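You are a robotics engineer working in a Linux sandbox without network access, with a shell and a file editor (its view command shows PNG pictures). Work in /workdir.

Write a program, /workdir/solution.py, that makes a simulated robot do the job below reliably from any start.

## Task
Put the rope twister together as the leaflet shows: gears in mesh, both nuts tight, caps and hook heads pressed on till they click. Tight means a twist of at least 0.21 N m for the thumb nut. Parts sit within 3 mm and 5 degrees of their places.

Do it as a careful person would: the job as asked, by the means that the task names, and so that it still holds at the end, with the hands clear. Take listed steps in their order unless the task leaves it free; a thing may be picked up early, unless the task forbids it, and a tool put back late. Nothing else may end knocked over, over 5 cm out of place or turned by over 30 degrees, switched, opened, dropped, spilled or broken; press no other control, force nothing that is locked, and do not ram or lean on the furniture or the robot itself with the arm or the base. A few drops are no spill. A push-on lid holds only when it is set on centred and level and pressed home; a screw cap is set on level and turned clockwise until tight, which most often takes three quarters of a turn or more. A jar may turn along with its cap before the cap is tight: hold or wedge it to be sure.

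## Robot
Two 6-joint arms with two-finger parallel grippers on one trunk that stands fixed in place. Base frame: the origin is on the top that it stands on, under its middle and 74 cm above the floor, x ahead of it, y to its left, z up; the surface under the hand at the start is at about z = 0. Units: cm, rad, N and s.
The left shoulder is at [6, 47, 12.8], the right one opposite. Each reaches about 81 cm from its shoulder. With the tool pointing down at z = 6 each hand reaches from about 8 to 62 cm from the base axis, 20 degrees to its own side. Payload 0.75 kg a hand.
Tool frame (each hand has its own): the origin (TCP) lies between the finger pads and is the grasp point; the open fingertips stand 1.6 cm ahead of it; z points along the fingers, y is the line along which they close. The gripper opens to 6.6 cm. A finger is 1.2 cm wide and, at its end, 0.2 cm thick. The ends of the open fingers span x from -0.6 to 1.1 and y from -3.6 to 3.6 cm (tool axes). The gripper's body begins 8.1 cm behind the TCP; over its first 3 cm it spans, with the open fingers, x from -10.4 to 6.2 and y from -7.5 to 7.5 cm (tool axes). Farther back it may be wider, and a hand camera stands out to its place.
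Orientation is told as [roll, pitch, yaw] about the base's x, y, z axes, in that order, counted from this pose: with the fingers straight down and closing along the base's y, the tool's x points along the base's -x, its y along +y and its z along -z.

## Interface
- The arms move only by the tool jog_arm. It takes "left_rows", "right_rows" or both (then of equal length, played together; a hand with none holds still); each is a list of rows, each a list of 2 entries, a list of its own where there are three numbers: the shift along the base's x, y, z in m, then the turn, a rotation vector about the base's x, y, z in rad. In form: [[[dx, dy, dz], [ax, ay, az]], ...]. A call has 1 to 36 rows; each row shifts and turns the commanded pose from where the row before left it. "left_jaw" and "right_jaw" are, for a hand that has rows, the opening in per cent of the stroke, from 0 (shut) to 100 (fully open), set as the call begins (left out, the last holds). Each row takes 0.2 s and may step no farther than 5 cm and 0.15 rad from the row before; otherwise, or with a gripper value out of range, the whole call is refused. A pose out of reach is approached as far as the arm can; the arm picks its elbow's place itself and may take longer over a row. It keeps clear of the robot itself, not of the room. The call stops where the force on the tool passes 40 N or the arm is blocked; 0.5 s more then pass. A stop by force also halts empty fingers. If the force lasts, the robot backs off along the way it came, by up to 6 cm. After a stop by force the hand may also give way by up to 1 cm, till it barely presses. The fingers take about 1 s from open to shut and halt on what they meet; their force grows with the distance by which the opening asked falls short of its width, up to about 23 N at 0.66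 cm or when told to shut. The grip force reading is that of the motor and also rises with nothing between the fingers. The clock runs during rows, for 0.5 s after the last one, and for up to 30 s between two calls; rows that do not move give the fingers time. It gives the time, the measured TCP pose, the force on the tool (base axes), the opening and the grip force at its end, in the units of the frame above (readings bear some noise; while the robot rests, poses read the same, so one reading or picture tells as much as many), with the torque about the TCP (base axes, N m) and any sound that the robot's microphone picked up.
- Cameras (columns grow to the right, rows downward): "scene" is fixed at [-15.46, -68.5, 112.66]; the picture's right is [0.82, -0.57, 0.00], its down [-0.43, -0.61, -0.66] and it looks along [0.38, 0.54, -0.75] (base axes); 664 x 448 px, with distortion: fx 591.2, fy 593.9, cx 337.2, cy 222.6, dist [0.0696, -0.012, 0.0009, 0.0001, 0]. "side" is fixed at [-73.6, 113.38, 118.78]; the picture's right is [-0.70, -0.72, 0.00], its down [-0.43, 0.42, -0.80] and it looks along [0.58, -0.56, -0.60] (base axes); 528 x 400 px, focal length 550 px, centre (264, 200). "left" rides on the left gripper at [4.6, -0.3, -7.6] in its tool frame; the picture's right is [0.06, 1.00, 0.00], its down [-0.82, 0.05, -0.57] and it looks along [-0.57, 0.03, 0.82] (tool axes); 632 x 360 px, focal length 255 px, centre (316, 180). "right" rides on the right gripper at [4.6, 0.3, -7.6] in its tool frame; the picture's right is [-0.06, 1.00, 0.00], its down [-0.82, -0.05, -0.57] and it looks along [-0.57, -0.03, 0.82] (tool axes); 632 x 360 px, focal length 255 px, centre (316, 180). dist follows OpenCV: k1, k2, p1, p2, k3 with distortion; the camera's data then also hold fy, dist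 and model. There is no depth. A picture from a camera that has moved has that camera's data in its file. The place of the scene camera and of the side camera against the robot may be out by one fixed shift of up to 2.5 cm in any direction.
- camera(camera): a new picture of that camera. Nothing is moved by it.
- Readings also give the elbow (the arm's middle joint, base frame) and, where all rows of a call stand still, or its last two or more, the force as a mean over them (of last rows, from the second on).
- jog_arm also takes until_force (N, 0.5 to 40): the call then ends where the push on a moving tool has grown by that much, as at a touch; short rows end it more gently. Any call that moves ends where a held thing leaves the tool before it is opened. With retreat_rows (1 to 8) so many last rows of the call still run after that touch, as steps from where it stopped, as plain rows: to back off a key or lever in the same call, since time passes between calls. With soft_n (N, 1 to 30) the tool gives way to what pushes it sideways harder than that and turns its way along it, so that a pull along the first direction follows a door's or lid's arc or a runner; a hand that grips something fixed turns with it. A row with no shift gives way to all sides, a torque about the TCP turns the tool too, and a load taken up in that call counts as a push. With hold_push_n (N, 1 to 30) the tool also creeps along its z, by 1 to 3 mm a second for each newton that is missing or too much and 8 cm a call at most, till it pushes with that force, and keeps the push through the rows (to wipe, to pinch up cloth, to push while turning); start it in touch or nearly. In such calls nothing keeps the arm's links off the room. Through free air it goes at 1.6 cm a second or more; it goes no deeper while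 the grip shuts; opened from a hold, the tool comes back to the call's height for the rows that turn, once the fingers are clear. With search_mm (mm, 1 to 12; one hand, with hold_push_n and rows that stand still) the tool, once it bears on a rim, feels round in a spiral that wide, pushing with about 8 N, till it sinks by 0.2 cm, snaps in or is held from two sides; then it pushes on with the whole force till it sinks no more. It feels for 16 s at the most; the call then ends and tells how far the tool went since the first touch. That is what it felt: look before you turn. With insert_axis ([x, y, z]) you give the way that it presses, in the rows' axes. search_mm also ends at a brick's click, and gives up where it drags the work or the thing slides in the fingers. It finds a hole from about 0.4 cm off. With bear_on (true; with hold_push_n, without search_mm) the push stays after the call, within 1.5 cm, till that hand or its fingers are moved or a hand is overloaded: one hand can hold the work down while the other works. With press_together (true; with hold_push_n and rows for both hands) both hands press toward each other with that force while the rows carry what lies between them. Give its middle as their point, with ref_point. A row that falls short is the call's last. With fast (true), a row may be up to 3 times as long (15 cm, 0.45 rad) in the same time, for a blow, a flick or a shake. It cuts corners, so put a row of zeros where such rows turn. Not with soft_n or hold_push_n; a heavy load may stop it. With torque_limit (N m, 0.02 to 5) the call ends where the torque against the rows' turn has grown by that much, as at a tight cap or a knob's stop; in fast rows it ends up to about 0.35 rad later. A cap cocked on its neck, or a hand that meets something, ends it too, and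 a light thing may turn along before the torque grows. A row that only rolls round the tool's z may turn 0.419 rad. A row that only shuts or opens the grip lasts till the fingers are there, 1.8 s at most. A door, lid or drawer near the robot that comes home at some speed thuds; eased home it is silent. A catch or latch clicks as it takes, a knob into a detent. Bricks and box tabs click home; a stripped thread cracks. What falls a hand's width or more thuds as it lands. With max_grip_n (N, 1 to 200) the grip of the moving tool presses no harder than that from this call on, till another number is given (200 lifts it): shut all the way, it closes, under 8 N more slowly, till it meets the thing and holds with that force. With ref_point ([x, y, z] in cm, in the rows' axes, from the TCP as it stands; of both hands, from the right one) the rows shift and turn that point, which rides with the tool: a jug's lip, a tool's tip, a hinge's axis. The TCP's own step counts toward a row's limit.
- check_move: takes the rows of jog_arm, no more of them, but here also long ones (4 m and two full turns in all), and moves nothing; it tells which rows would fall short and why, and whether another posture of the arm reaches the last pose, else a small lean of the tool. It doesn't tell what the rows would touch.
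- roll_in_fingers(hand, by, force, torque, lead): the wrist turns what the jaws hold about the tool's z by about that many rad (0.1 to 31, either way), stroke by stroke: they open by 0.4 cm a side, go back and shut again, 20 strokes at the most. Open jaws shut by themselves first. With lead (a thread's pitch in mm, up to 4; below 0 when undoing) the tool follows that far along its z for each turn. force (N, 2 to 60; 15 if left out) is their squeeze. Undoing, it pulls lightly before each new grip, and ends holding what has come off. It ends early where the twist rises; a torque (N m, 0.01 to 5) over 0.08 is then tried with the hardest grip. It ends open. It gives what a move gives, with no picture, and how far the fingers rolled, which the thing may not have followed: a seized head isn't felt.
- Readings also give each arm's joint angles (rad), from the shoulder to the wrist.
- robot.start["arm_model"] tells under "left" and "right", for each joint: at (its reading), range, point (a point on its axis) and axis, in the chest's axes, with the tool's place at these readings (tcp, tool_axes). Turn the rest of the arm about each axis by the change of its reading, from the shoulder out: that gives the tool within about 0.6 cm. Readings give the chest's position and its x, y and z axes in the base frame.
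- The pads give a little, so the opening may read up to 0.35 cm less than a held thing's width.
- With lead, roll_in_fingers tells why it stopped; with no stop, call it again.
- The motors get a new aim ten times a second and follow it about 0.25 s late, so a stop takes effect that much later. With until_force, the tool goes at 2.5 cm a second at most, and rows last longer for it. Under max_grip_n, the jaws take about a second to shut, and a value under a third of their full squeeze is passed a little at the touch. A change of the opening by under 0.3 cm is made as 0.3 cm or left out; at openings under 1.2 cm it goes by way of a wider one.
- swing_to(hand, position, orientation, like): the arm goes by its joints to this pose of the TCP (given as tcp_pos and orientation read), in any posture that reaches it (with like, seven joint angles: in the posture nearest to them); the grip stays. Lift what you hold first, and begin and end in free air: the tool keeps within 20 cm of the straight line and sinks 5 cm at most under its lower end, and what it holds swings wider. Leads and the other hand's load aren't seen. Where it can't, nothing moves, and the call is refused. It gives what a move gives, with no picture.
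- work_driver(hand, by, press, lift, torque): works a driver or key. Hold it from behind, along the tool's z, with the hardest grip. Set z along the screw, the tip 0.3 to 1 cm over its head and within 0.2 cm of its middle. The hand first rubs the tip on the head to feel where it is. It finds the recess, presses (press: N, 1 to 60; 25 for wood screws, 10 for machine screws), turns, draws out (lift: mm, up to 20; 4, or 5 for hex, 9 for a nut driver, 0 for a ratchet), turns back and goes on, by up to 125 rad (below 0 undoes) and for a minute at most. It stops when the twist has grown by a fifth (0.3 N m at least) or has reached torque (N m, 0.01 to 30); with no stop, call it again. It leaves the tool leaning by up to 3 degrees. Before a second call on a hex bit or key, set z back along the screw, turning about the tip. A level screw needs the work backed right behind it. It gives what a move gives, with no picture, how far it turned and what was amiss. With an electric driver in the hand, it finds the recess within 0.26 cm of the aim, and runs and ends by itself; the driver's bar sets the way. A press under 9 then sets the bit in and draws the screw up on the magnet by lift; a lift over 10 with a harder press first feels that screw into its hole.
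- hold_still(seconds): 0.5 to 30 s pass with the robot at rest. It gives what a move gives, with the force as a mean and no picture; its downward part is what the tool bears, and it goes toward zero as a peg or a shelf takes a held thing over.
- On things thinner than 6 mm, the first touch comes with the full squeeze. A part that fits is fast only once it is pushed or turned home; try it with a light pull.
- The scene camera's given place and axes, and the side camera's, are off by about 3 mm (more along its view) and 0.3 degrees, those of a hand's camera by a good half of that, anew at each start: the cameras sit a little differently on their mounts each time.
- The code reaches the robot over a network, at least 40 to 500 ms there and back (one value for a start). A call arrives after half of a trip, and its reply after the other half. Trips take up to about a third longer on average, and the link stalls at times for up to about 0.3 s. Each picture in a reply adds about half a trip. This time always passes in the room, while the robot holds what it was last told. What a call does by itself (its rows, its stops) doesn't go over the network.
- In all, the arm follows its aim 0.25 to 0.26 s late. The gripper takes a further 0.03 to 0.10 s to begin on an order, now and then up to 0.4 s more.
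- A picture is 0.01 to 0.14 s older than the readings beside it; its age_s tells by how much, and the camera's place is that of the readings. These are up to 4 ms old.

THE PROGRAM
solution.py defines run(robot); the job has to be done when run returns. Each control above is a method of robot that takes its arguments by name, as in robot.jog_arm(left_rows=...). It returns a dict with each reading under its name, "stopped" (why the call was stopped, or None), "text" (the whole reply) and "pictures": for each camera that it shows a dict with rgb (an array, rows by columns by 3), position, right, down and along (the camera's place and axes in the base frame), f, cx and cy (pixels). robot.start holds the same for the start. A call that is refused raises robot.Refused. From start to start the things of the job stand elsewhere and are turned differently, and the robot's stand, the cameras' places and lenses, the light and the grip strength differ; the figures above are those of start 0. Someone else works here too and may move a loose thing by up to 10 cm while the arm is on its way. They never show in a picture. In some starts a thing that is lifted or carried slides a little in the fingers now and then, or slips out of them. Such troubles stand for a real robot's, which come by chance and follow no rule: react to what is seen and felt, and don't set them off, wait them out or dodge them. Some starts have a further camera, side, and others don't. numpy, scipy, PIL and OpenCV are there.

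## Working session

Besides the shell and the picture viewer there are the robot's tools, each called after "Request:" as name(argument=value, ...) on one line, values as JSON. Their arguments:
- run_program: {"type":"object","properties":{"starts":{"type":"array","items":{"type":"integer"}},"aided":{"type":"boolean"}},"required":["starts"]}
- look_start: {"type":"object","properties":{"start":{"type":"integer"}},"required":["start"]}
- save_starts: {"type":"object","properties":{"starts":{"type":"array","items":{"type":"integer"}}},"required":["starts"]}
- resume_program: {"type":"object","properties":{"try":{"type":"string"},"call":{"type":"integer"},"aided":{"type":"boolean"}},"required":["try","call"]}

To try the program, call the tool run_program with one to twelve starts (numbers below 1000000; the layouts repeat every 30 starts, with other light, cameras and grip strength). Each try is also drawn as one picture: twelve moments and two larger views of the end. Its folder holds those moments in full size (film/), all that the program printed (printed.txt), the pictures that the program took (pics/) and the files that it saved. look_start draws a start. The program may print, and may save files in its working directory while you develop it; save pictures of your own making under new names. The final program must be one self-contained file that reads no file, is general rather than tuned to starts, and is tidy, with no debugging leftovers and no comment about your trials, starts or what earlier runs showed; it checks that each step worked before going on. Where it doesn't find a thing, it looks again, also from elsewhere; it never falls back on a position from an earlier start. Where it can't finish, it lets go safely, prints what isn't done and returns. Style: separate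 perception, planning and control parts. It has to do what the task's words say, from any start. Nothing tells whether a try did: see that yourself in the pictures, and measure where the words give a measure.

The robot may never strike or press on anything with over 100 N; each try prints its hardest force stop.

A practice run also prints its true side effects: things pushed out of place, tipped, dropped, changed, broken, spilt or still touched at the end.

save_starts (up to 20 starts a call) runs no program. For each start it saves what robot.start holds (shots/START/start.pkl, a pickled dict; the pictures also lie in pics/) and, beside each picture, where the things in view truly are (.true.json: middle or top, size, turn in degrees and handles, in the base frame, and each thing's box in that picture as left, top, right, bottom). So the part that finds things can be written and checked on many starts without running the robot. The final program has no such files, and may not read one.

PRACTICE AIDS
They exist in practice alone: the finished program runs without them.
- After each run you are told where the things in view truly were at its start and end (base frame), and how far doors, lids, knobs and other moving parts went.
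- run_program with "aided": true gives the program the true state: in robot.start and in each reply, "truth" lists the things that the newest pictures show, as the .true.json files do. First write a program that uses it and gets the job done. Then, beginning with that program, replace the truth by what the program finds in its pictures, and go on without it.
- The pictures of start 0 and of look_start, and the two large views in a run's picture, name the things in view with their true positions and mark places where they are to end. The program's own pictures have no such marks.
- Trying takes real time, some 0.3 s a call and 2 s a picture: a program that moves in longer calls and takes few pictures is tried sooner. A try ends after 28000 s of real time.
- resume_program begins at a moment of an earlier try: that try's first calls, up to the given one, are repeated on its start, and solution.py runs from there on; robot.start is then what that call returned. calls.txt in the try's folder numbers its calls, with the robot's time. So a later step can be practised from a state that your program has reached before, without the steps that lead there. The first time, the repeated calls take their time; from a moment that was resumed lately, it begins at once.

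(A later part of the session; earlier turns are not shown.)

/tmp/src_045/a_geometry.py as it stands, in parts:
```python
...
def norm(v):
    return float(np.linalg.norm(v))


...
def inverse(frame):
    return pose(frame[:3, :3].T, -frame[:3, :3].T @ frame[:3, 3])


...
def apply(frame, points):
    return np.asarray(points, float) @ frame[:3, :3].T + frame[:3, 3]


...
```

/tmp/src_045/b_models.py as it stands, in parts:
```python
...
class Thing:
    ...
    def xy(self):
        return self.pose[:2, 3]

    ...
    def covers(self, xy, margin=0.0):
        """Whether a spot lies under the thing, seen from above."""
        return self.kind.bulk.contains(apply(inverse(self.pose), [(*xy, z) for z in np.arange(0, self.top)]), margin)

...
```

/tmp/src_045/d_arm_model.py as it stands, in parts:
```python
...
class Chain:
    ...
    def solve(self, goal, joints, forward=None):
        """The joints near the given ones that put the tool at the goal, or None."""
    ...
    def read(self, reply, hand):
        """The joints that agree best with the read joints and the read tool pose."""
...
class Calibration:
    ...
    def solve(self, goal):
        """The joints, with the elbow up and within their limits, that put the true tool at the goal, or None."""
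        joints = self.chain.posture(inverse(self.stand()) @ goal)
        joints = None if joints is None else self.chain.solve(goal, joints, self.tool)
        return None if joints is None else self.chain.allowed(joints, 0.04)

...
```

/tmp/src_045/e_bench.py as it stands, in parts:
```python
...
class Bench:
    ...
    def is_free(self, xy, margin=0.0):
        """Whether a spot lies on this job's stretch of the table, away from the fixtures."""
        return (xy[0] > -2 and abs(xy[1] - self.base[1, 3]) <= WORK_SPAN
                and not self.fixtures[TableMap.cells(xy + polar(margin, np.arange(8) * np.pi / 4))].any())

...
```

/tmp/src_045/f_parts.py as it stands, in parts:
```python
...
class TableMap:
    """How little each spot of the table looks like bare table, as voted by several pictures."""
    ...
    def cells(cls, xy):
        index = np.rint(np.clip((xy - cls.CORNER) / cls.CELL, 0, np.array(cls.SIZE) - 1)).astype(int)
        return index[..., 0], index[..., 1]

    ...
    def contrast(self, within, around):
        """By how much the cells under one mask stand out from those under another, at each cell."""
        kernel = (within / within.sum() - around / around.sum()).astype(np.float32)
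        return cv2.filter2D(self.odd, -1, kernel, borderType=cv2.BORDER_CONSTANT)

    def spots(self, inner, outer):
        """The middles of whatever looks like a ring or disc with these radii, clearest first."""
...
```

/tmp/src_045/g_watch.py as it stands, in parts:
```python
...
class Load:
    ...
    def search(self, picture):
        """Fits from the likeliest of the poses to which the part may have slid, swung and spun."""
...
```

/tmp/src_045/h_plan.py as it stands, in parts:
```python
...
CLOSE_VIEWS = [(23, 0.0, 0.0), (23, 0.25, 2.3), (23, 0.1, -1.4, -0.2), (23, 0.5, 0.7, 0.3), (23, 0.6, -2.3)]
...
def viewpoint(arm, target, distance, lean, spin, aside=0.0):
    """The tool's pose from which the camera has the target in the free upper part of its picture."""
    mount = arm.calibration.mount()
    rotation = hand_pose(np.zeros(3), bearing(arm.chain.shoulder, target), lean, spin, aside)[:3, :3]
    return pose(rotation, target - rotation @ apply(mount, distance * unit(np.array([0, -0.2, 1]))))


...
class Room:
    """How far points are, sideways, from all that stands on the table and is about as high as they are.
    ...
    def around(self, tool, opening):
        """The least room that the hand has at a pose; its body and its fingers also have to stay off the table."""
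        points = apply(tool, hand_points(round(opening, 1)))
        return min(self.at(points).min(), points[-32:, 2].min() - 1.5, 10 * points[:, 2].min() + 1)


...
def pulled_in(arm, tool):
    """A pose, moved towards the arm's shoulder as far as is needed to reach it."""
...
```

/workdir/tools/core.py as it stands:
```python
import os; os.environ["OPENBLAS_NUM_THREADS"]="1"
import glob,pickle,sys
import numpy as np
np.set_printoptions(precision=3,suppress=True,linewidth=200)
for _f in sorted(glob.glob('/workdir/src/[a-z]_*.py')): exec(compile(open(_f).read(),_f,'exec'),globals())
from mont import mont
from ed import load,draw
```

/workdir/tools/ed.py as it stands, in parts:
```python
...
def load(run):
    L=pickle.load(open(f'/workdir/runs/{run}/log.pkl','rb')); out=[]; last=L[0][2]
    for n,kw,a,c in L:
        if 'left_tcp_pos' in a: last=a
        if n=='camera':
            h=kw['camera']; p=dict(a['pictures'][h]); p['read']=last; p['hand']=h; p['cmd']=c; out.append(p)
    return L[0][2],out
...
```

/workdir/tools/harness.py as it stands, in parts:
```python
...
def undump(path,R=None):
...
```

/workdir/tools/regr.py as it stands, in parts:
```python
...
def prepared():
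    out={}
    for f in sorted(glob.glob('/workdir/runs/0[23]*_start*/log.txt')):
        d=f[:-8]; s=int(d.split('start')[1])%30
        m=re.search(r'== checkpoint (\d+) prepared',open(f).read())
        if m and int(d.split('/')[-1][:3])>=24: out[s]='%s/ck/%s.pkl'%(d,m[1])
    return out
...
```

```bash
cd /workdir; cat > /tmp/t2.py <<'EOF'
import pickle,numpy as np
np.set_printoptions(precision=2,suppress=True,linewidth=200)
R=pickle.load(open('/tmp/tones.pkl','rb'))
L=lambda s:np.log(s+15)
def feats(r):
    top,side,tab=[np.median(L(s),axis=0) for s in r['s']]
    a,b=top-tab,side-tab
    both=np.vstack(r['s'][:2]); ok=both.max(1)<250
    c=(np.median(L(both[ok] if ok.any() else both),axis=0)-tab)
    y=L(both)[:,0]-L(both)[:,2]
    return [a.mean(),a[0]-a[2],b.mean(),b[0]-b[2],c.mean(),c[0]-c[2],max(a[0]-a[2],b[0]-b[2])]
names=['topL','topY','sideL','sideY','unclL','unclY','maxY']
for true in ('spacer','axle cap','hook head'):
    for kind in ('spacer','axle cap','hook head'):
        S=[r for r in R if r['true']==true and r['kind']==kind and (true==kind or r['support']>.6)]
        if not S: continue
        F=np.array([feats(r) for r in S]); print(true,'as',kind,len(S),'support',np.percentile([r['support'] for r in S],[0,1,5,50,95,100]))
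        for n,f in zip(names,F.T): print('    ',n,np.percentile(f,[0,1,5,50,95,99,100]))
EOF
python3 /tmp/t2.py
```

```text
spacer as spacer 379 support [0.02 0.09 0.3  0.93 0.98 1.  ]
     topL [-0.21 -0.15 -0.05  0.28  0.51  0.59  0.67]
     topY [-0.13 -0.09 -0.06  0.01  0.08  0.12  0.29]
     sideL [-0.54 -0.48 -0.42 -0.28  0.    0.06  0.2 ]
     sideY [-0.25 -0.03 -0.02  0.    0.04  0.06  0.11]
     unclL [-0.52 -0.45 -0.39 -0.06  0.17  0.3   0.35]
     unclY [-0.05 -0.04 -0.01  0.01  0.06  0.07  0.13]
     maxY [-0.03 -0.02 -0.01  0.02  0.08  0.12  0.29]
spacer as axle cap 246 support [0.6  0.6  0.61 0.71 0.88 0.98]
     topL [-0.24 -0.21 -0.09  0.23  0.49  0.56  0.65]
     topY [-0.08 -0.07 -0.04  0.01  0.07  0.11  0.12]
     sideL [-0.48 -0.47 -0.42 -0.28  0.44  0.5   0.65]
     sideY [-0.1  -0.07 -0.03  0.01  0.05  0.07  0.1 ]
     unclL [-0.47 -0.44 -0.36 -0.04  0.36  0.44  0.53]
     unclY [-0.05 -0.05 -0.02  0.01  0.06  0.07  0.09]
     maxY [-0.04 -0.02 -0.01  0.02  0.08  0.11  0.12]
spacer as hook head 115 support [0.6  0.6  0.61 0.67 0.8  0.83]
     topL [-0.25 -0.23 -0.07  0.29  0.49  0.6   0.66]
     topY [-0.1  -0.09 -0.06  0.01  0.06  0.08  0.1 ]
     sideL [-0.44 -0.4  -0.3  -0.21 -0.09  0.06  0.14]
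     sideY [-0.05 -0.03 -0.02 -0.    0.02  0.03  0.05]
     unclL [-0.3  -0.3  -0.26 -0.14  0.09  0.17  0.18]
     unclY [-0.04 -0.04 -0.03  0.    0.03  0.03  0.04]
     maxY [-0.02 -0.02 -0.01  0.01  0.06  0.08  0.1 ]
axle cap as spacer 364 support [0.6  0.61 0.62 0.69 0.85 0.94]
     topL [-0.77 -0.74 -0.7  -0.55 -0.41 -0.33 -0.2 ]
     topY [-0.04 -0.03 -0.02  0.02  0.06  0.07  0.07]
     sideL [-1.43 -1.35 -1.27 -1.09 -0.56 -0.42  0.17]
     sideY [-0.06 -0.03 -0.01  0.02  0.09  0.19  0.33]
     unclL [-0.98 -0.89 -0.85 -0.69 -0.53 -0.47 -0.39]
     unclY [-0.03 -0.02 -0.01  0.02  0.06  0.1   0.14]
     maxY [-0.02 -0.02 -0.    0.03  0.09  0.19  0.33]
axle cap as axle cap 388 support [0.1  0.18 0.81 0.94 0.98 1.  ]
     topL [-0.74 -0.72 -0.67 -0.54 -0.33  0.02  0.49]
     topY [-0.08 -0.03 -0.01  0.02  0.06  0.07  0.08]
     sideL [-1.44 -1.34 -1.27 -1.07 -0.54 -0.03  0.15]
     sideY [-0.07 -0.04 -0.01  0.02  0.09  0.2   0.34]
     unclL [-0.97 -0.92 -0.86 -0.69 -0.49 -0.    0.09]
     unclY [-0.07 -0.02 -0.    0.02  0.07  0.1   0.15]
     maxY [-0.07 -0.02  0.    0.03  0.09  0.2   0.34]
axle cap as hook head 71 support [0.6  0.6  0.61 0.64 0.7  0.73]
     topL [-0.84 -0.82 -0.8  -0.67 -0.53 -0.49 -0.48]
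     topY [-0.25 -0.08 -0.    0.02  0.04  0.05  0.05]
     sideL [-1.25 -1.2  -0.63 -0.13 -0.03  0.02  0.06]
     sideY [-0.12 -0.05 -0.02  0.    0.02  0.04  0.06]
     unclL [-0.7  -0.64 -0.49 -0.35 -0.22 -0.13 -0.07]
     unclY [-0.11 -0.04 -0.01  0.01  0.04  0.05  0.07]
     maxY [-0.12 -0.04  0.    0.02  0.05  0.06  0.06]
hook head as spacer 237 support [0.6  0.6  0.61 0.66 0.76 0.85]
     topL [-0.26 -0.23 -0.12  0.1   0.27  0.3   0.46]
     topY [0.02 0.11 0.23 0.42 0.51 0.54 0.59]
     sideL [-0.81 -0.67 -0.57 -0.07  0.27  0.33  0.37]
     sideY [0.03 0.06 0.22 0.44 0.56 0.59 0.63]
     unclL [-0.72 -0.57 -0.45 -0.04  0.2   0.25  0.32]
     unclY [0.11 0.14 0.29 0.44 0.54 0.6  0.64]
     maxY [0.24 0.26 0.33 0.46 0.56 0.59 0.63]
hook head as axle cap 293 support [0.6  0.6  0.61 0.69 0.84 0.92]
     topL [-0.37 -0.29 -0.16  0.09  0.25  0.29  0.36]
     topY [0.01 0.07 0.17 0.42 0.51 0.57 0.85]
     sideL [-0.86 -0.8  -0.66 -0.2   0.27  0.32  0.35]
     sideY [-0.04  0.14  0.22  0.42  0.51  0.54  0.55]
     unclL [-0.71 -0.64 -0.55 -0.14  0.2   0.25  0.3 ]
     unclY [0.09 0.18 0.27 0.43 0.53 0.57 0.9 ]
     maxY [0.14 0.2  0.3  0.45 0.53 0.57 0.85]
hook head as hook head 581 support [0.02 0.08 0.37 0.92 0.97 1.  ]
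     topL [-0.27 -0.14 -0.04  0.14  0.27  0.32  0.45]
     topY [-0.04 -0.02  0.02  0.38  0.49  0.52  0.54]
     sideL [-1.1  -0.75 -0.63 -0.32 -0.02  0.08  0.28]
     sideY [-0.07 -0.02  0.02  0.42  0.52  0.56  0.6 ]
     unclL [-0.74 -0.61 -0.52 -0.22  0.02  0.09  0.23]
     unclY [-0.03 -0.01  0.04  0.43  0.54  0.59  0.64]
     maxY [-0.03 -0.    0.11  0.44  0.53  0.56  0.6 ]
```

```bash
cd /workdir; cat >> /tmp/t2.py <<'EOF'
print()
S=[r for r in R if r['true']=='hook head' and r['kind']=='hook head' and r['support']>.6]
F=np.array([feats(r) for r in S]); print(len(S))
for n,f in zip(names,F.T): print('    ',n,np.percentile(f,[0,1,2,5,10,50]))
for r,f in zip(S,F):
    if f[5]<.15 or f[1]<.06: print(r['run'],r['xy'].round(),r['i'],'%.2f steep %.2f'%(r['support'],r['steep']),f,np.median(r['s'][2],0).round())
EOF
python3 /tmp/t2.py | sed -n '/^$/,$p'
```

```text
537
     topL [-0.07 -0.04 -0.02 -0.    0.04  0.15]
     topY [-0.03 -0.    0.07  0.13  0.2   0.39]
     sideL [-1.1  -0.75 -0.71 -0.64 -0.57 -0.35]
     sideY [-0.01  0.11  0.21  0.28  0.32  0.42]
     unclL [-0.74 -0.62 -0.57 -0.53 -0.46 -0.23]
     unclY [-0.02  0.07  0.22  0.29  0.34  0.43]
     maxY [-0.01  0.16  0.24  0.34  0.37  0.45]
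029_start3 [21. 12.] 2 0.87 steep 0.75 [ 0.04  0.01 -0.51  0.02 -0.07  0.02  0.02] [200. 173. 127.]
030_start20 [43. 15.] 1 0.91 steep 0.84 [ 0.18  0.1  -0.04  0.14  0.14  0.09  0.14] [173. 124. 103.]
030_start20 [43. 15.] 2 0.86 steep 0.77 [-0.04 -0.01 -0.02  0.02 -0.04 -0.01  0.02] [194. 147. 103.]
036_start125 [33. 43.] 0 0.93 steep 1.00 [ 0.04  0.24 -0.02  0.09 -0.02  0.09  0.24] [225. 226. 221.]
037_start153 [21. 12.] 2 0.97 steep 0.75 [ 0.05 -0.03 -0.85  0.25 -0.13  0.04  0.25] [194. 176. 141.]
037_start157 [24. 38.] 0 0.85 steep 0.92 [ 0.08  0.02 -0.49  0.43 -0.15  0.39  0.43] [211. 210. 205.]
037_start157 [24. 38.] 1 0.83 steep 0.85 [ 0.06 -0.01 -0.39  0.53 -0.09  0.31  0.53] [209. 210. 204.]
037_start170 [43. 15.] 2 0.91 steep 0.77 [-0.01 -0.01 -0.04  0.02 -0.02  0.01  0.02] [221. 187. 133.]
042_start260 [43. 15.] 2 0.87 steep 0.77 [-0.07 -0.02 -0.05 -0.01 -0.06 -0.02 -0.01] [235. 202. 142.]
048_start325 [30. 43.] 0 1.00 steep 1.00 [ 0.01  0.07 -0.03  0.05 -0.03  0.05  0.07] [248. 240. 231.]
048_start325 [30. 31.] 2 0.67 steep 0.83 [ 0.   -0.01 -0.18  0.41 -0.32  0.51  0.41] [254. 253. 244.]
```

```bash
cd /workdir; cat > /tmp/t3.py <<'EOF'
import sys; sys.path.insert(0,'/workdir/tools')
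from regr import *
P=prepared(); print(sorted(P))
for f in glob.glob('/workdir/runs/042_start*/log.txt'):
    m=re.search(r'== checkpoint (\d+) prepared',open(f).read()); P[int(f[:-8].split('start')[1])%30]='%s/ck/%s.pkl'%(f[:-8],m[1])
print(len(P)); rows=[]
for s,f in sorted(P.items()):
    a=undump(f); b=a.bench
    for t in b.loose:
        d,y=apply(inverse(b.leaflet),[*t.xy,0])[:2]
        if d>-1: 
            room=Room(b); n=[]
            for arm in (a.fitter,a.helper):
                V=[viewpoint(arm,t.middle,*v) for v in CLOSE_VIEWS]; n.append([int(norm((pulled_in(arm,v)-v)[:3,3])) for v in V if arm.calibration.solve(pulled_in(arm,v)) is not None and room.around(pulled_in(arm,v),6.6)>1.5])
            rows.append('%d %s %s depth %.1f aside %.1f %s'%(s,t.kind.name,t.xy.round(),d,y,n))
print('\n'.join(rows))
EOF
python3 /tmp/t3.py
```

```text
[0, 1, 2, 3, 4, 5, 6, 7, 8, 9, 10, 11, 12, 13, 14, 15, 16, 17, 18, 19, 20, 21, 22, 23, 24, 25, 26, 27, 28, 29]
30
0 small gear [ 51. -22.] depth -0.8 aside -33.9 [[22, 22, 23, 7, 9], [0, 0, 0, 0, 0]]
3 axle cap [53. -9.] depth 4.7 aside -26.7 [[12, 12, 0], [0, 0, 0, 0]]
4 small gear [ 55. -20.] depth 3.3 aside -35.8 [[24, 22, 24, 8, 10], [0, 0, 0, 0, 0]]
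5 small gear [ 53. -18.] depth -0.2 aside -27.1 [[21, 20, 21, 5, 7], [0, 0, 0, 0, 0]]
7 small gear [ 56. -18.] depth 6.4 aside -30.0 [[22, 22, 23, 7, 9], [0, 0, 1, 0]]
7 axle cap [ 51. -16.] depth 1.0 aside -27.6 [[17, 16, 17, 1, 3], [0, 0, 0, 0, 0]]
11 axle cap [ 59. -13.] depth 6.4 aside -27.1 [[19, 18, 20, 4, 6], [1, 0, 3, 0]]
12 small gear [ 51. -21.] depth -0.4 aside -33.7 [[22, 22, 23, 6, 9], [0, 0, 0, 0, 0]]
14 thumb nut [ 52. -13.] depth -0.5 aside -31.6 [[15, 15, 15, 1, 2], [0, 0, 0, 0, 0]]
15 hook head [ 56. -21.] depth 6.9 aside -28.7 [[24, 24, 25, 9, 11], [0, 0, 0, 0]]
16 small gear [62. -8.] depth 13.4 aside -29.0 [[19, 18, 3], [10, 11, 0]]
20 thumb nut [ 57. -20.] depth 5.7 aside -31.9 [[24, 23, 24, 8, 10], [0, 0, 0, 0]]
21 crank gear [ 56. -15.] depth 2.9 aside -29.3 [[20, 20, 21, 5, 7], [0, 0, 0, 0, 0]]
23 hook head [55. -5.] depth 5.6 aside -25.7 [[12, 11, 0], [5, 4, 6, 0]]
25 small gear [ 56. -15.] depth 4.2 aside -28.3 [[20, 19, 21, 4, 7], [0, 0, 0, 0]]
27 small gear [52. -7.] depth -0.5 aside -27.8 [[11, 10, 11, 0, 0], [0, 0, 0, 0, 0]]
29 small gear [ 57. -16.] depth 4.3 aside -28.5 [[21, 20, 21, 6, 7], [0, 0, 1, 0]]
```

```bash
cd /workdir; cat src/m_arm.py
```

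```text
# ======================================================================================
# Control: one arm
# ======================================================================================

class Trouble(Exception):
    """A step did not work out."""


class Unavailable(Trouble):
    """A part is not to be seen, or the fingers cannot get at it."""


class Arm:
    """Moves one arm to true poses and takes its pictures.

    Friction leaves each joint short of its command by up to its slack. Fine moves therefore end
    with a run-in that turns every joint the same way each time, so that what remains repeats."""

    SLACK, SLACK_PER_LOAD = np.array([0.004, 0.012, 0.009, 0.010, -0.007, 0.006]), 0.001
    LEAST_TURN = np.array([0.005, 0.035, 0.015, 0.014, 0.015, 0.012])
    RUN_IN = np.array([0.0, 0.2, 0.5, 0.9, 1.3, 1.7, 2.1])
    LIFTING = np.array([False, True, True, False, True, False])
    STROKE, TOUCH = 6.6, 7.5

    def __init__(self, robot, hand):
        self.robot, self.hand = robot, hand
        self.chain = Chain(robot.start, hand)
        self.calibration = Calibration(self.chain, hand)
        self.load, self.clicked = None, False
        self.note(robot.start)
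        self.command = self.joints

    def note(self, reply):
        self.reply = reply
        self.joints = self.chain.read(reply, self.hand)
        self.opening = reply[self.hand + "_opening"]
        self.clicked |= bool(re.search("heard:.*(snap|click)", reply["text"]))
        return reply

    @property
    def tool(self):
        return self.calibration.tool(self.joints)

    def solve(self, goal):
        joints = self.calibration.solve(goal)
        if joints is None:
            raise Trouble(f"the {self.hand} arm cannot reach {np.round(goal[:3, 3])}")
        return joints

    def look(self):
        picture = Picture(self.robot.camera(camera=self.hand)["pictures"][self.hand], self.opening, self.joints)
        self.calibration.locate(picture)
        return picture

    def play(self, path, opening=None, **options):
        """Commands the path's joints, one row each. Returns why the arm was stopped, or None."""
        if opening is not None:
            options[self.hand + "_jaw"] = float(np.clip(100 * opening / self.STROKE, 0, 100))
        for first in range(0, len(path), 36):
            tools = [self.chain.tool(joints) for joints in [self.command, *path[first:first + 36]]]
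            steps = [difference(after, before) for before, after in zip(tools, tools[1:])]
            options[self.hand + "_rows"] = [[(step[:3] / 100).tolist(), step[3:].tolist()] for step in steps]
            try:
                stopped = self.note(self.robot.jog_arm(**options))["stopped"]
            except self.robot.Refused as refusal:
                raise Trouble(f"a move of the {self.hand} arm was refused") from refusal
            short = stopped or "out of reach" in self.reply["text"]
            self.command = self.joints if short else path[first:first + 36][-1]
            if stopped:
                return stopped
        return None

    def paced(self, waypoints, pace):
        """Rows through the waypoints, no longer than the pace, that start and end gently."""
        corners = np.array([self.command, *waypoints])
        share = np.linspace(0, 1, 9)[1:, None]
        fine = np.vstack([corners[:1]] + [a + share * (b - a) for a, b in zip(corners, corners[1:])])
        tools = [self.chain.tool(joints) for joints in fine]
        steps = np.array([difference(after, before) for before, after in zip(tools, tools[1:])])
        lengths = np.maximum(np.linalg.norm(steps[:, :3], axis=1), 32 * np.linalg.norm(steps[:, 3:], axis=1))
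        run = np.r_[0, np.cumsum(lengths + 1e-9)]
        count = int(run[-1] / pace) + 2
        rate = np.r_[0.5, np.ones(count - 1), 0.5]
        at = np.cumsum(rate) / rate.sum() * run[-1]
        return list(np.stack([np.interp(at, run, column) for column in fine.T], axis=1))

    def travel(self, goals, pace=4.0, opening=None):
        """Goes through the poses, to within a centimetre or so."""
        waypoints = [self.solve(goal) for goal in goals]
        if self.play(self.paced(waypoints, pace), opening):
            raise Trouble(f"the {self.hand} arm was stopped on its way")
        self.command = self.near_joints(3.0)

    def near_joints(self, share):
        """The command, but no farther from the joints than a share of their slack."""
        reach = share * np.abs(self.slack(self.joints))
        return np.clip(self.command, self.joints - reach, self.joints + reach)

    def slack(self, joints):
        """How far each joint's command leads it in a run-in: as when the tool sinks, and so that swerves cancel."""
        motion, slack = self.chain.motion(joints), self.SLACK.copy()
        slack[1] += self.SLACK_PER_LOAD * self.chain.loads(joints)[0][1]
        slack[3] *= -1 if motion[:3, 0] @ motion[:3, 3] > 0 else 1
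        return slack

    def line(self, start, offsets, joints):
        """The joints for the tool's pose moved by each offset in turn; they stay where it is out of reach."""
        path = [joints]
        for offset in offsets:
            found = self.chain.solve(upright(*offset) @ start, path[-1], self.calibration.tool)
            path.append(path[-1] if found is None else found)
        return np.array(path[1:])

    def run_in(self, goal):
        joints = self.solve(goal)
        slack, path = self.slack(joints), self.line(goal, self.RUN_IN[:, None] * UP, joints)
        swerve = np.sign(slack) * np.clip(self.LEAST_TURN - np.sign(slack) * (path[0] - path[-1]), 0, 0.05)
        path -= swerve * np.clip(2 * self.RUN_IN / self.RUN_IN[-1] - 0.6, 0, 1)[:, None]
        if self.play(self.paced([path[-1] - slack], 2.0) + list(path[::-1] + slack)):
            raise Trouble(f"the {self.hand} arm was stopped near its goal")
        self.command = self.joints + slack

    def miss(self, goal):
        error = difference(goal, self.tool)
        return max(norm(error[:2]), abs(error[2]) / 2, 6 * norm(error[3:]))

    def settle(self, goal, tolerance):
        for _ in range(4):
            self.run_in(goal)
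            if self.miss(goal) < tolerance:
                return

    def sink(self, depth, pace=0.35, **options):
        """Goes on straight down after a run-in. Returns why the arm was stopped, or None."""
        slack = self.slack(self.joints)
        steps = np.linspace(0, depth, int(depth / pace) + 2)[1:]
        joints = self.command - slack
        return self.play(self.line(self.calibration.tool(joints), -steps[:, None] * UP, joints) + slack, **options)

    def descend(self, goal):
        """Sinks to a goal's height, with one more step if friction kept the hand short of it."""
        stopped = self.sink(self.tool[2, 3] - goal[2, 3], 0.6)
        short = self.tool[2, 3] - goal[2, 3]
        return self.sink(short) if not (stopped or self.touches) and 0.15 < short < 1.0 else stopped

    def rise(self, height, pace=1.2):
        """Goes straight up from where the tool is, first taking up the slack of the joints that reverse."""
        slack = -self.slack(self.joints) * self.LIFTING
        steps = np.linspace(0, height, int(height / pace) + 2)
        if self.play(self.line(self.tool, steps[:, None] * UP, self.joints) + slack):
            raise Trouble(f"the {self.hand} arm was stopped as it rose")

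    def glide(self, shift):
        """Goes slowly sideways from where the tool is."""
        path = self.line(self.tool, np.linspace(0, 1, int(norm(shift) / 0.3) + 2)[:, None] * shift, self.joints)
        if self.play(path + np.sign(path[-1] - path[0]) * np.abs(self.slack(self.joints))):
            raise Trouble(f"the {self.hand} arm was stopped as it moved aside")

    def grip(self, opening):
        self.play([self.command], opening)

    def relax(self):
        """Stops pushing on whatever the hand bears against."""
        self.play(self.paced([self.near_joints(1.0)], 4.0))

    def roll(self, angle, pace, **options):
        """Turns the last joint alone to an angle. Returns why the arm was stopped, or None."""
        angles = np.linspace(self.command[5], angle, int(abs(angle - self.command[5]) / pace) + 2)[1:]
        return self.play([np.r_[self.command[:5], a] for a in angles], **options)

    @property
    def twist(self):
        """The torque with which the hand turns something clockwise."""
        return -np.dot(self.reply[self.hand + "_moment"], self.tool[:3, 2])

    @property
    def push(self):
        return -np.dot(self.reply[self.hand + "_force"], self.tool[:3, 2])

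    @property
    def touches(self):
        """Whether more than friction holds the sinking hand up."""
        return self.reply[self.hand + "_force"][2] > self.TOUCH

    @property
    def held(self):
        """The pose of the part in the fingers."""
        return self.tool @ self.load.pose

    def holds(self, width):
        return -0.4 < self.opening - width < 0.2
```

```bash
cd /workdir; cat > /tmp/t4.py <<'EOF'
import sys; sys.path.insert(0,'/workdir/tools')
from harness import *
def sc(t,inner=0,outer=1):
    span = int((outer + 2.2) / t.CELL); radius = t.CELL * np.hypot(*np.mgrid[-span:span + 1, -span:span + 1])
    around = (radius > outer + 1.0) & (radius < outer + 2.0) | (radius < inner - 0.8)
    return t.contrast((radius >= inner) & (radius <= outer), around)
real={};junk=[]
for f in sorted(glob.glob('/workdir/runs/04[28]_start*/log.txt')+glob.glob('/workdir/runs/036_start*/log.txt')):
    m=re.search(r'== checkpoint (\d+) prepared',open(f).read()); a=undump('%s/ck/%s.pkl'%(f[:-8],m[1])); b=a.bench; t=b.table
    if t.odd.shape!=TableMap.SIZE: continue
    s=sc(t); J=[]
    for xy in t.spots(0,1):
        v=s[TableMap.cells(xy)]; o=[x for x in b.loose if x.covers(xy,1.5)]
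        if o: real.setdefault(o[0].kind.name,[]).append(v)
        elif b.is_free(xy,1.0): J.append('%s%.2f'%(xy.round().astype(int),v))
    print(f.split('/')[-2],len(J),' '.join(J[:6]))
for k,v in real.items(): print(k,np.percentile(v,[0,5,50,100]))
EOF
python3 /tmp/t4.py; grep -h -A1 "strange" runs/03[5789]_*/log.txt runs/04[0-4]_*/log.txt | grep strange | head -30
```

```text
036_start120 2 [ 32 -26]0.41 [66 34]0.37
036_start121 3 [ 30 -22]0.47 [33  2]0.31 [67 39]0.30
036_start122 4 [21 56]0.48 [ 34 -26]0.42 [64 36]0.39 [43 20]0.35
036_start125 1 [ 44 -26]0.53
036_start133 6 [17 51]0.79 [ 44 -27]0.53 [ 48 -27]0.46 [61 35]0.45 [ 32 -27]0.45 [66 35]0.42
036_start134 5 [ 30 -22]0.44 [64 57]0.40 [26 16]0.33 [57 40]0.31 [64 41]0.31
036_start135 7 [16 52]0.78 [ 31 -27]0.45 [28 56]0.43 [26  3]0.39 [26 22]0.38 [63 30]0.38
036_start136 1 [ 30 -23]0.44
036_start137 2 [17 51]0.73 [ 31 -27]0.48
036_start142 1 [ 32 -27]0.41
036_start146 4 [17 52]0.69 [ 48 -26]0.46 [ 32 -26]0.39 [50 53]0.34
036_start148 3 [ 44 -26]0.51 [ 32 -26]0.44 [60 36]0.37
042_start248 2 [ 44 -26]0.53 [ 33 -26]0.43
042_start250 3 [ 38 -22]0.47 [ 27 -22]0.44 [56 41]0.30
042_start251 2 [ 43 -26]0.48 [60 36]0.39
042_start252 3 [ 32 -27]0.44 [61 34]0.38 [65 34]0.36
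042_start258 5 [17 51]0.72 [16 42]0.52 [ 31 -28]0.50 [14 38]0.39 [66 34]0.32
042_start259 1 [64 34]0.38
042_start260 1 [50 53]0.44
042_start261 6 [17 51]0.72 [ 44 -26]0.53 [ 48 -26]0.45 [ 34 -26]0.43 [61 36]0.42 [66 36]0.36
042_start263 2 [16 52]0.73 [ 32 -28]0.44
042_start264 3 [ 31 -28]0.48 [37 56]0.39 [64 32]0.36
042_start265 10 [17 52]0.65 [14 -5]0.65 [ 43 -27]0.52 [ 32 -27]0.44 [16 -2]0.42 [17 17]0.39
042_start269 6 [17 51]0.61 [17 43]0.54 [ 32 -27]0.45 [61 34]0.36 [64 34]0.31 [66 34]0.31
048_start325 6 [27 38]0.81 [17 51]0.69 [34 56]0.50 [ 32 -27]0.46 [64 35]0.33 [60 35]0.32
axle cap [0.458 0.756 0.937 0.983]
spacer [0.711 0.728 0.932 0.981]
hook head [0.459 0.666 0.908 0.961]
thumb nut [0.701 0.753 0.862 0.939]
small gear [0.488 0.618 0.713 0.822]
horseshoe plate [0.383 0.409 0.45  0.707]
crank gear [0.316 0.41  0.452 0.515]
centre gear [0.37  0.41  0.44  0.466]
  strange [15 53] [12 14] [ 8 58] [21 24] [30  7] [ 8 42]* [11 45]* [10 37]*
  strange [16 16] [70 53] [21 24] [21 20] [17 49]* [ 2 37]* [11 50]* [10 37]*
  strange [16 16] [21 20] [21 17] [21 23] [16 52]* [10 50]* [ 8 42]* [11 45]*
  strange [ 7 58] [21 23] [10 51]* [ 8 42]* [2 5]* [-4  2]* [11 45]* [16 43]*
  strange [70 56] [17 50]* [10 50]* [ 2 37]* [16 43]* [10 44]* [ 8 42]* [-4 41]*
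  strange [22  0] [15 53] [ 71 -14] [10 52]* [ 8 42]* [11 44]* [16 43]* [-4 41]*
  strange [70 53] [17 50]* [ 2 37]* [-1 -5]* [ 9 43]* [10 50]* [10 37]* [16 43]*
  strange [16 51]* [10 50]* [11 45]* [16 43]* [ 8 42]* [-4 41]* [ 2 37]* [-5 -2]*
  strange [21 23] [16 52]* [16 43]* [ 8 42]* [10 51]* [11 45]* [2 5]* [-4 41]*
  strange [70 53] [17 49]* [10 50]* [ 2 37]* [10 44]* [16 42]* [2 4]* [ 8 42]*
  strange [52 42] [70 46] [ 71 -16] [16 52]* [ 8 42]* [11 45]* [10 51]* [16 43]*
  strange [ 46 -18] [42  0] [43 -6] [70 56] [70 -9] [ 62 -16] [ 58 -18] [ 70 -16]
  strange [ 47 -18] [ 71 -13] [43  2] [42  8] [43 -4] [ 46 -14] [41 23] [ 60 -18]
  strange [15 54] [ 36 -14] [42 28] [ 56 -10] [ 50 -18] [ 50 -12] [70 -6] [ 54 -16]
  strange [ 39 -12] [42 30] [70 52] [ 50 -13] [ 56 -13] [40 -6] [-5 -4] [41 16]
  strange [ 39 -11] [ 56 -14] [44 30] [ 48 -13] [42 16] [43 21] [40 -6] [40 -1]
  strange [ 48 -12] [32  2] [33 -4] [38 -7] [42 -9] [ 51 -10] [52 -6] [44 17]
  strange [17 49] [33  1] [ 46 -14] [70 55] [ 54 -16] [ 62 -16] [46 -8] [ 58 -11]
  strange [15 53] [ 46 -14] [ 60 -16] [ 66 -14] [46 -9] [ 55 -16] [71 -6] [ 8 42]*
  strange [ 46 -14] [ 62 -16] [ 54 -16] [70 54] [46 -9] [ 69 -14] [16 50]* [ 2 37]*
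  strange [ 45 -13] [ 62 -16] [ 57 -16] [ 71 -10] [46 -8] [ 65 -13] [47 -4] [17 51]*
  strange [15 53] [ -5 -14] [ 8 56] [11 52]* [10 45]* [71 -6]* [ 7 42]* [ 44 -26]*
  strange [-5 21] [16 48]* [ -6 -20]* [12 49]* [10 45]* [ 1 38]* [ 7 42]* [-5 38]*
  strange [ -6 -15] [43 21] [16 52]* [11 51]* [10 45]* [ 7 42]* [-5 -2]* [ 44 -26]*
  strange [48 53] [ 8 56] [12 36] [-5 40]* [16 51]* [ -5 -16]* [2 4]* [12 52]*
  strange [-5 21] [16 49]* [3 4]* [12 50]* [ -6 -18]* [10 45]* [ 8 42]* [ 2 37]*
  strange [15 53] [11 52] [ -6 -13] [ 8 56] [52 57] [10 45]* [ 0 -4]* [ 9 38]*
  strange [20 25] [-5 -3] [16 49]* [ -6 -20]* [12 50]* [10 45]* [ 1 38]* [-1 -4]*
  strange [20 25] [16 52]* [11 51]* [ -6 -16]* [10 45]* [ 8 42]* [-5 40]* [ 44 -26]*
  strange [15 52] [ -5 -15] [11 51]* [2 5]* [ 9 37]* [10 45]* [ 44 -26]* [ 8 54]*
```

```bash
cd /workdir; sed -n 186,228p src/b_models.py; cat tools/sub.py; cat tools/build.py; grep -n "spots(\|close_poses\|view_poses\|look_round(" src/*.py tools/*.py
```

```text
@dataclass(frozen=True, eq=False)
class Kind:
    """A kind of part. It looks the same after a turn by its period (0: after any turn).

    The fingers close on it over its width, with their tips at the grip point. Its top is lighter
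    and yellower than the table by amounts within the two ranges of its tone."""
    name: str
    count: int
    shape: Shape
    width: float
    grip: tuple
    period: float = 0.0
    teeth: int = 0
    spike: Drum = None
    tone: tuple = ((-9, 9), (-9, 9))

    @cached_property
    def bulk(self):
        """The shape with what stands out of it but is too thin to fit."""
        return Shape(self.shape.solids + [self.spike] * bool(self.spike))

    @cached_property
    def figure(self):
        """The kind with the loop of wire by which its ends can be told apart."""
        if not self.spike:
            return self
        return replace(self, shape=Shape(self.shape.solids, [(0, 0, 0, 0.62)], [Wire()]), period=np.pi)

    @property
    def top(self):
        return self.bulk.height

    @cached_property
    def end(self):
        """The height up to which the fingers find a hold above the grip point."""
        return max(solid.high for solid in self.shape.solids if solid.distance(np.array(self.grip[:2])) < 0)

    @property
    def steadiness(self):
        """The tilt from which the part falls back onto its foot."""
        return 0.9 if self.shape.radius > 1.5 else 0.4

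def sub(f,a,b):
    f='/workdir/src/'+f+'.py'; s=open(f).read(); assert s.count(a)==1,(f,a,s.count(a)); open(f,'w').write(s.replace(a,b))
import glob,sys
out=''.join(open(f).read() for f in sorted(glob.glob('/workdir/src/[a-z]_*.py')))
open(sys.argv[1] if len(sys.argv)>1 else '/workdir/solution.py','w').write(out)
print(len(out.splitlines()),'lines; long:',[i+1 for i,l in enumerate(out.splitlines()) if len(l)>120])
src/e_bench.py:55:    def strange_spots(self):
src/e_bench.py:57:        spots = [xy for xy in self.table.spots(0, 1) if self.is_free(xy, 1.0) and not self.accounts_for(xy)]
src/f_parts.py:56:    def spots(self, inner, outer):
src/f_parts.py:125:        for xy in table.spots(inner, outer):
src/h_plan.py:391:def view_poses(arm, views, room):
src/h_plan.py:396:def close_poses(arm, point, room):
src/h_plan.py:398:    return view_poses(arm, [(point, *view) for view in CLOSE_VIEWS], room)
src/h_plan.py:407:    return view_poses(arm, [(np.r_[xy + shift, 0], *view) for xy, *view in views], room)
src/p_control.py:87:    def look_round(self, point):
src/p_control.py:90:        arm = max(self.fitter, self.helper, key=lambda arm: len(close_poses(arm, point, room)))
src/p_control.py:91:        for tool in close_poses(arm, point, room):
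src/p_control.py:97:        return self.look_round(apply(self.bench.base, [2, 0, 1.5]))
src/p_control.py:101:        pictures = self.look_round(thing.middle)
src/p_control.py:109:        pictures = self.look_round(np.r_[xy, 1.0]) if self.bench.missing() else []
src/p_control.py:124:        for xy in bench.strange_spots()[:self.SPOTS]:
tools/drops.py:9:            for tool in close_poses(arm,point,Room(a.bench)):
tools/prof.py:4:print([len(M.spots(*c[0])) for c in SIZE_CLASSES])
```

```bash
cd /workdir; cat src/g_watch.py
```

```text
# ======================================================================================
# Perception: parts in the fingers and on their pins
# ======================================================================================

def turned_like(kind, placed, other):
    """Of the poses in which a part looks the same, the one that is turned most like another."""
    change = yaw_of(inverse(placed) @ other)
    return placed @ upright(0, 0, 0, change - (wrap(change, kind.period) if kind.period else 0))


def find_again(thing, picture, reach, blockers):
    """Updates the pose of a part that lies about where it lay. Returns whether it is there."""
    yaws = yaw_trials(thing.kind) if reach > 1 else [0.0]
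    found = search_near(thing.kind, picture, thing.pose, reach, yaws, blockers)
    if found is None or found[0].support < (0.6 if reach > 1 else 0.5 if thing.stands else 0.35):
        return False
    thing.pose = turned_like(thing.kind, found[1], thing.pose)
    return True


def pinched(thing, tool, picture):
    """The pose of a part that the fingers have just closed on, and so pushed to their middle."""
    kind = thing.kind
    aside = apply(inverse(tool) @ thing.pose, [*kind.grip[:2], kind.end / 2])[1] * tool[:2, 1]
    yaws = yaw_trials(kind) if kind is NUT else [0]
    guesses = [upright(*-aside) @ thing.pose @ upright(0, 0, 0, yaw) for yaw in yaws]
    fits = [fit_pose(kind, [picture], guess, (0.2, 0.2, 0.03, 0.003, 0.003, 0.06), (6, 4, 3, 2, 1.5, 1.5))
            for guess in guesses]
    return max(fits, key=lambda found: found[0].support)[1]


class Load:
    """A part in the fingers, with its pose in the tool's frame.

    Only changes in how it looks are believed, so that flaws of its model cancel. A look that was far
    from the pose and comes back to it is no such change."""

    GIVE = np.array([0.2, 0.03, 0.2, 0.015, 0.06, 0.04])
    CHANCE_EDGES, FLAW = 8, 0.15

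    def __init__(self, kind, width, held, picture, mount):
        self.kind, self.width, self.pose, self.mount = kind, width, held, mount
        self.amount, self.look = self.fit(picture, held, (6, 4, 3, 2, 1.5, 1.5))

    @property
    def precarious(self):
        """Whether the part has slid so far that the fingertips hold it by its very end."""
        left = self.kind.end - apply(inverse(self.pose), GRIP_CENTRE)[2]
        return tilt_of(-self.pose) < 0.85 and left < 0.42 * (self.kind.end - self.kind.grip[2])

    @staticmethod
    def moved(held, step):
        """A pose after a shift and a turn about the place where the fingers pinch."""
        pinch = upright(*(GRIP_CENTRE - UP * 0.5))
        return pinch @ nudge(step) @ inverse(pinch) @ held

    @staticmethod
    def gap(held, other):
        return norm(difference(held, other) * (1, 1, 1, 2, 2, 1))

    def fit(self, picture, held, reaches):
        view = picture, self.kind.shape, lambda x: inverse(self.mount) @ self.moved(held, x), ()
        fit = fit_edges([view], np.zeros(6), self.GIVE, reaches)
        return fit.amount, self.moved(held, fit.x)

    def search(self, picture):
        """Fits from the likeliest of the poses to which the part may have slid, swung and spun."""
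        spins, grip = wrap(np.array(yaw_trials(self.kind)), self.kind.period or 1), upright(*self.kind.grip)
        spun = [self.look @ grip @ upright(0, 0, 0, spin) @ inverse(grip) for spin in spins[np.abs(spins) < 0.65]]
        trials = [inverse(self.mount) @ self.moved(held, [0, 0, slide, 0, pivot, 0]) for held in spun
                  for slide in np.arange(-0.4, 1.7, 0.4) for pivot in np.linspace(-0.45, 0.45, 7)]
        return [self.fit(picture, self.mount @ to_camera, (6, 4, 3, 2, 1.5, 1.5))
                for _, to_camera in sweep(picture, self.kind.shape, trials, 14, 2)[:12]]

    def follow(self, picture):
        """Updates the pose from a new picture. Returns whether the part is still to be seen."""
        amount, look = self.fit(picture, self.look, (4, 3, 2, 1.5, 1.5))
        if amount < 0.72 * self.amount:
            better = [trial for trial in self.search(picture) if trial[0] > 1.15 * amount + self.CHANCE_EDGES]
            amount, look = max(better, default=(amount, look), key=lambda trial: trial[0] * (
                1 - 0.3 * norm(difference(trial[1], self.look) * (0.2, 1, 0.2, 2, 1, 0.5))))
        if amount < 0.68 * self.amount - self.CHANCE_EDGES:
            return False
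        misread = self.gap(self.look, self.pose) > self.FLAW and self.gap(look, self.pose) < self.gap(look, self.look)
        self.pose, self.look = look if misread else look @ inverse(self.look) @ self.pose, look
        return True


def follow_turn(gear, picture, load, bench):
    """Updates the yaw of a fitted gear."""
    def blockers(view):
        return bench.blockers(view, gear) + [(load.kind.shape, inverse(load.mount) @ load.pose)]
    fits = [fit_pose(gear.kind, [picture], gear.pose @ upright(0, 0, 0, share * gear.kind.period),
                     (0.03, 0.03, 0.03, 0.003, 0.003, 0.05), (3, 2, 1.5), blockers) for share in (0, -0.25, 0.25, 0.5)]
    fit, seen = max(fits, key=lambda found: found[0].support)
    if fit.support > 0.6 and fit.amount > 25:
        gear.pose = upright(*gear.pose[:3, 3], yaw_of(seen))


def sees_from_above(arm, kind, placed):
    """Whether a hand is close above a part's grip, where its camera has the part in view."""
    x, y, z = apply(inverse(arm.tool), apply(placed, [0, 0, kind.grip[2]]))
    return np.hypot(x, y) < 1 + norm(kind.grip[:2]) and 5 < z < 12 and arm.opening > kind.width - 0.6


def find_on_pin(kind, picture, lowest, span, blockers):
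    """The pose of a part that sits on a pin, up to span above its lowest place there, or None."""
    trials = [inverse(picture.pose) @ raised(lowest, height) @ upright(0, 0, 0, yaw)
              for height in np.arange(0, span + 0.3, 0.3) for yaw in yaw_trials(kind)]
    fits = []
    for _, to_camera in sweep(picture, kind.shape, trials, 2, 1, blockers(picture))[:4]:
        seen = picture.pose @ to_camera
        guess = upright(*lowest[:2, 3], seen[2, 3], yaw_of(seen))
        fits.append(fit_pose(kind, [picture], guess, (0.02, 0.02, 0.3, 0.01, 0.01, 0.1), (3, 2, 1.5, 1.5), blockers))
    fit, seen = max(fits, key=lambda found: found[0].support, default=(None, None))
    return seen if fit is not None and fit.support > 0.55 else None


def shows_on_pin(kind, pictures, lowest, span, blockers):
    return sum(find_on_pin(kind, picture, lowest, span, blockers) is not None for picture in pictures) >= 2


def knocked_gears(pictures, bench):
    """The small gears that are no longer on their short pins; under the horseshoe plate they cannot leave them."""
    if any(thing.kind is HORSESHOE for thing in bench.fitted):
        return []
    return [gear for gear in bench.fitted if gear.kind is SMALL_GEAR
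            and not shows_on_pin(SMALL_GEAR, pictures, gear.pose, 0, lambda picture: bench.blockers(picture, gear))]


def loop_yaw(picture, head):
    """The yaw of the loop on a hook head that stands at a pose."""
    trials = [inverse(picture.pose) @ head @ upright(0, 0, 0, yaw) for yaw in np.arange(16) * np.pi / 16]
    return yaw_of(picture.pose @ sweep(picture, Wire(), trials, 3)[0][1])
```

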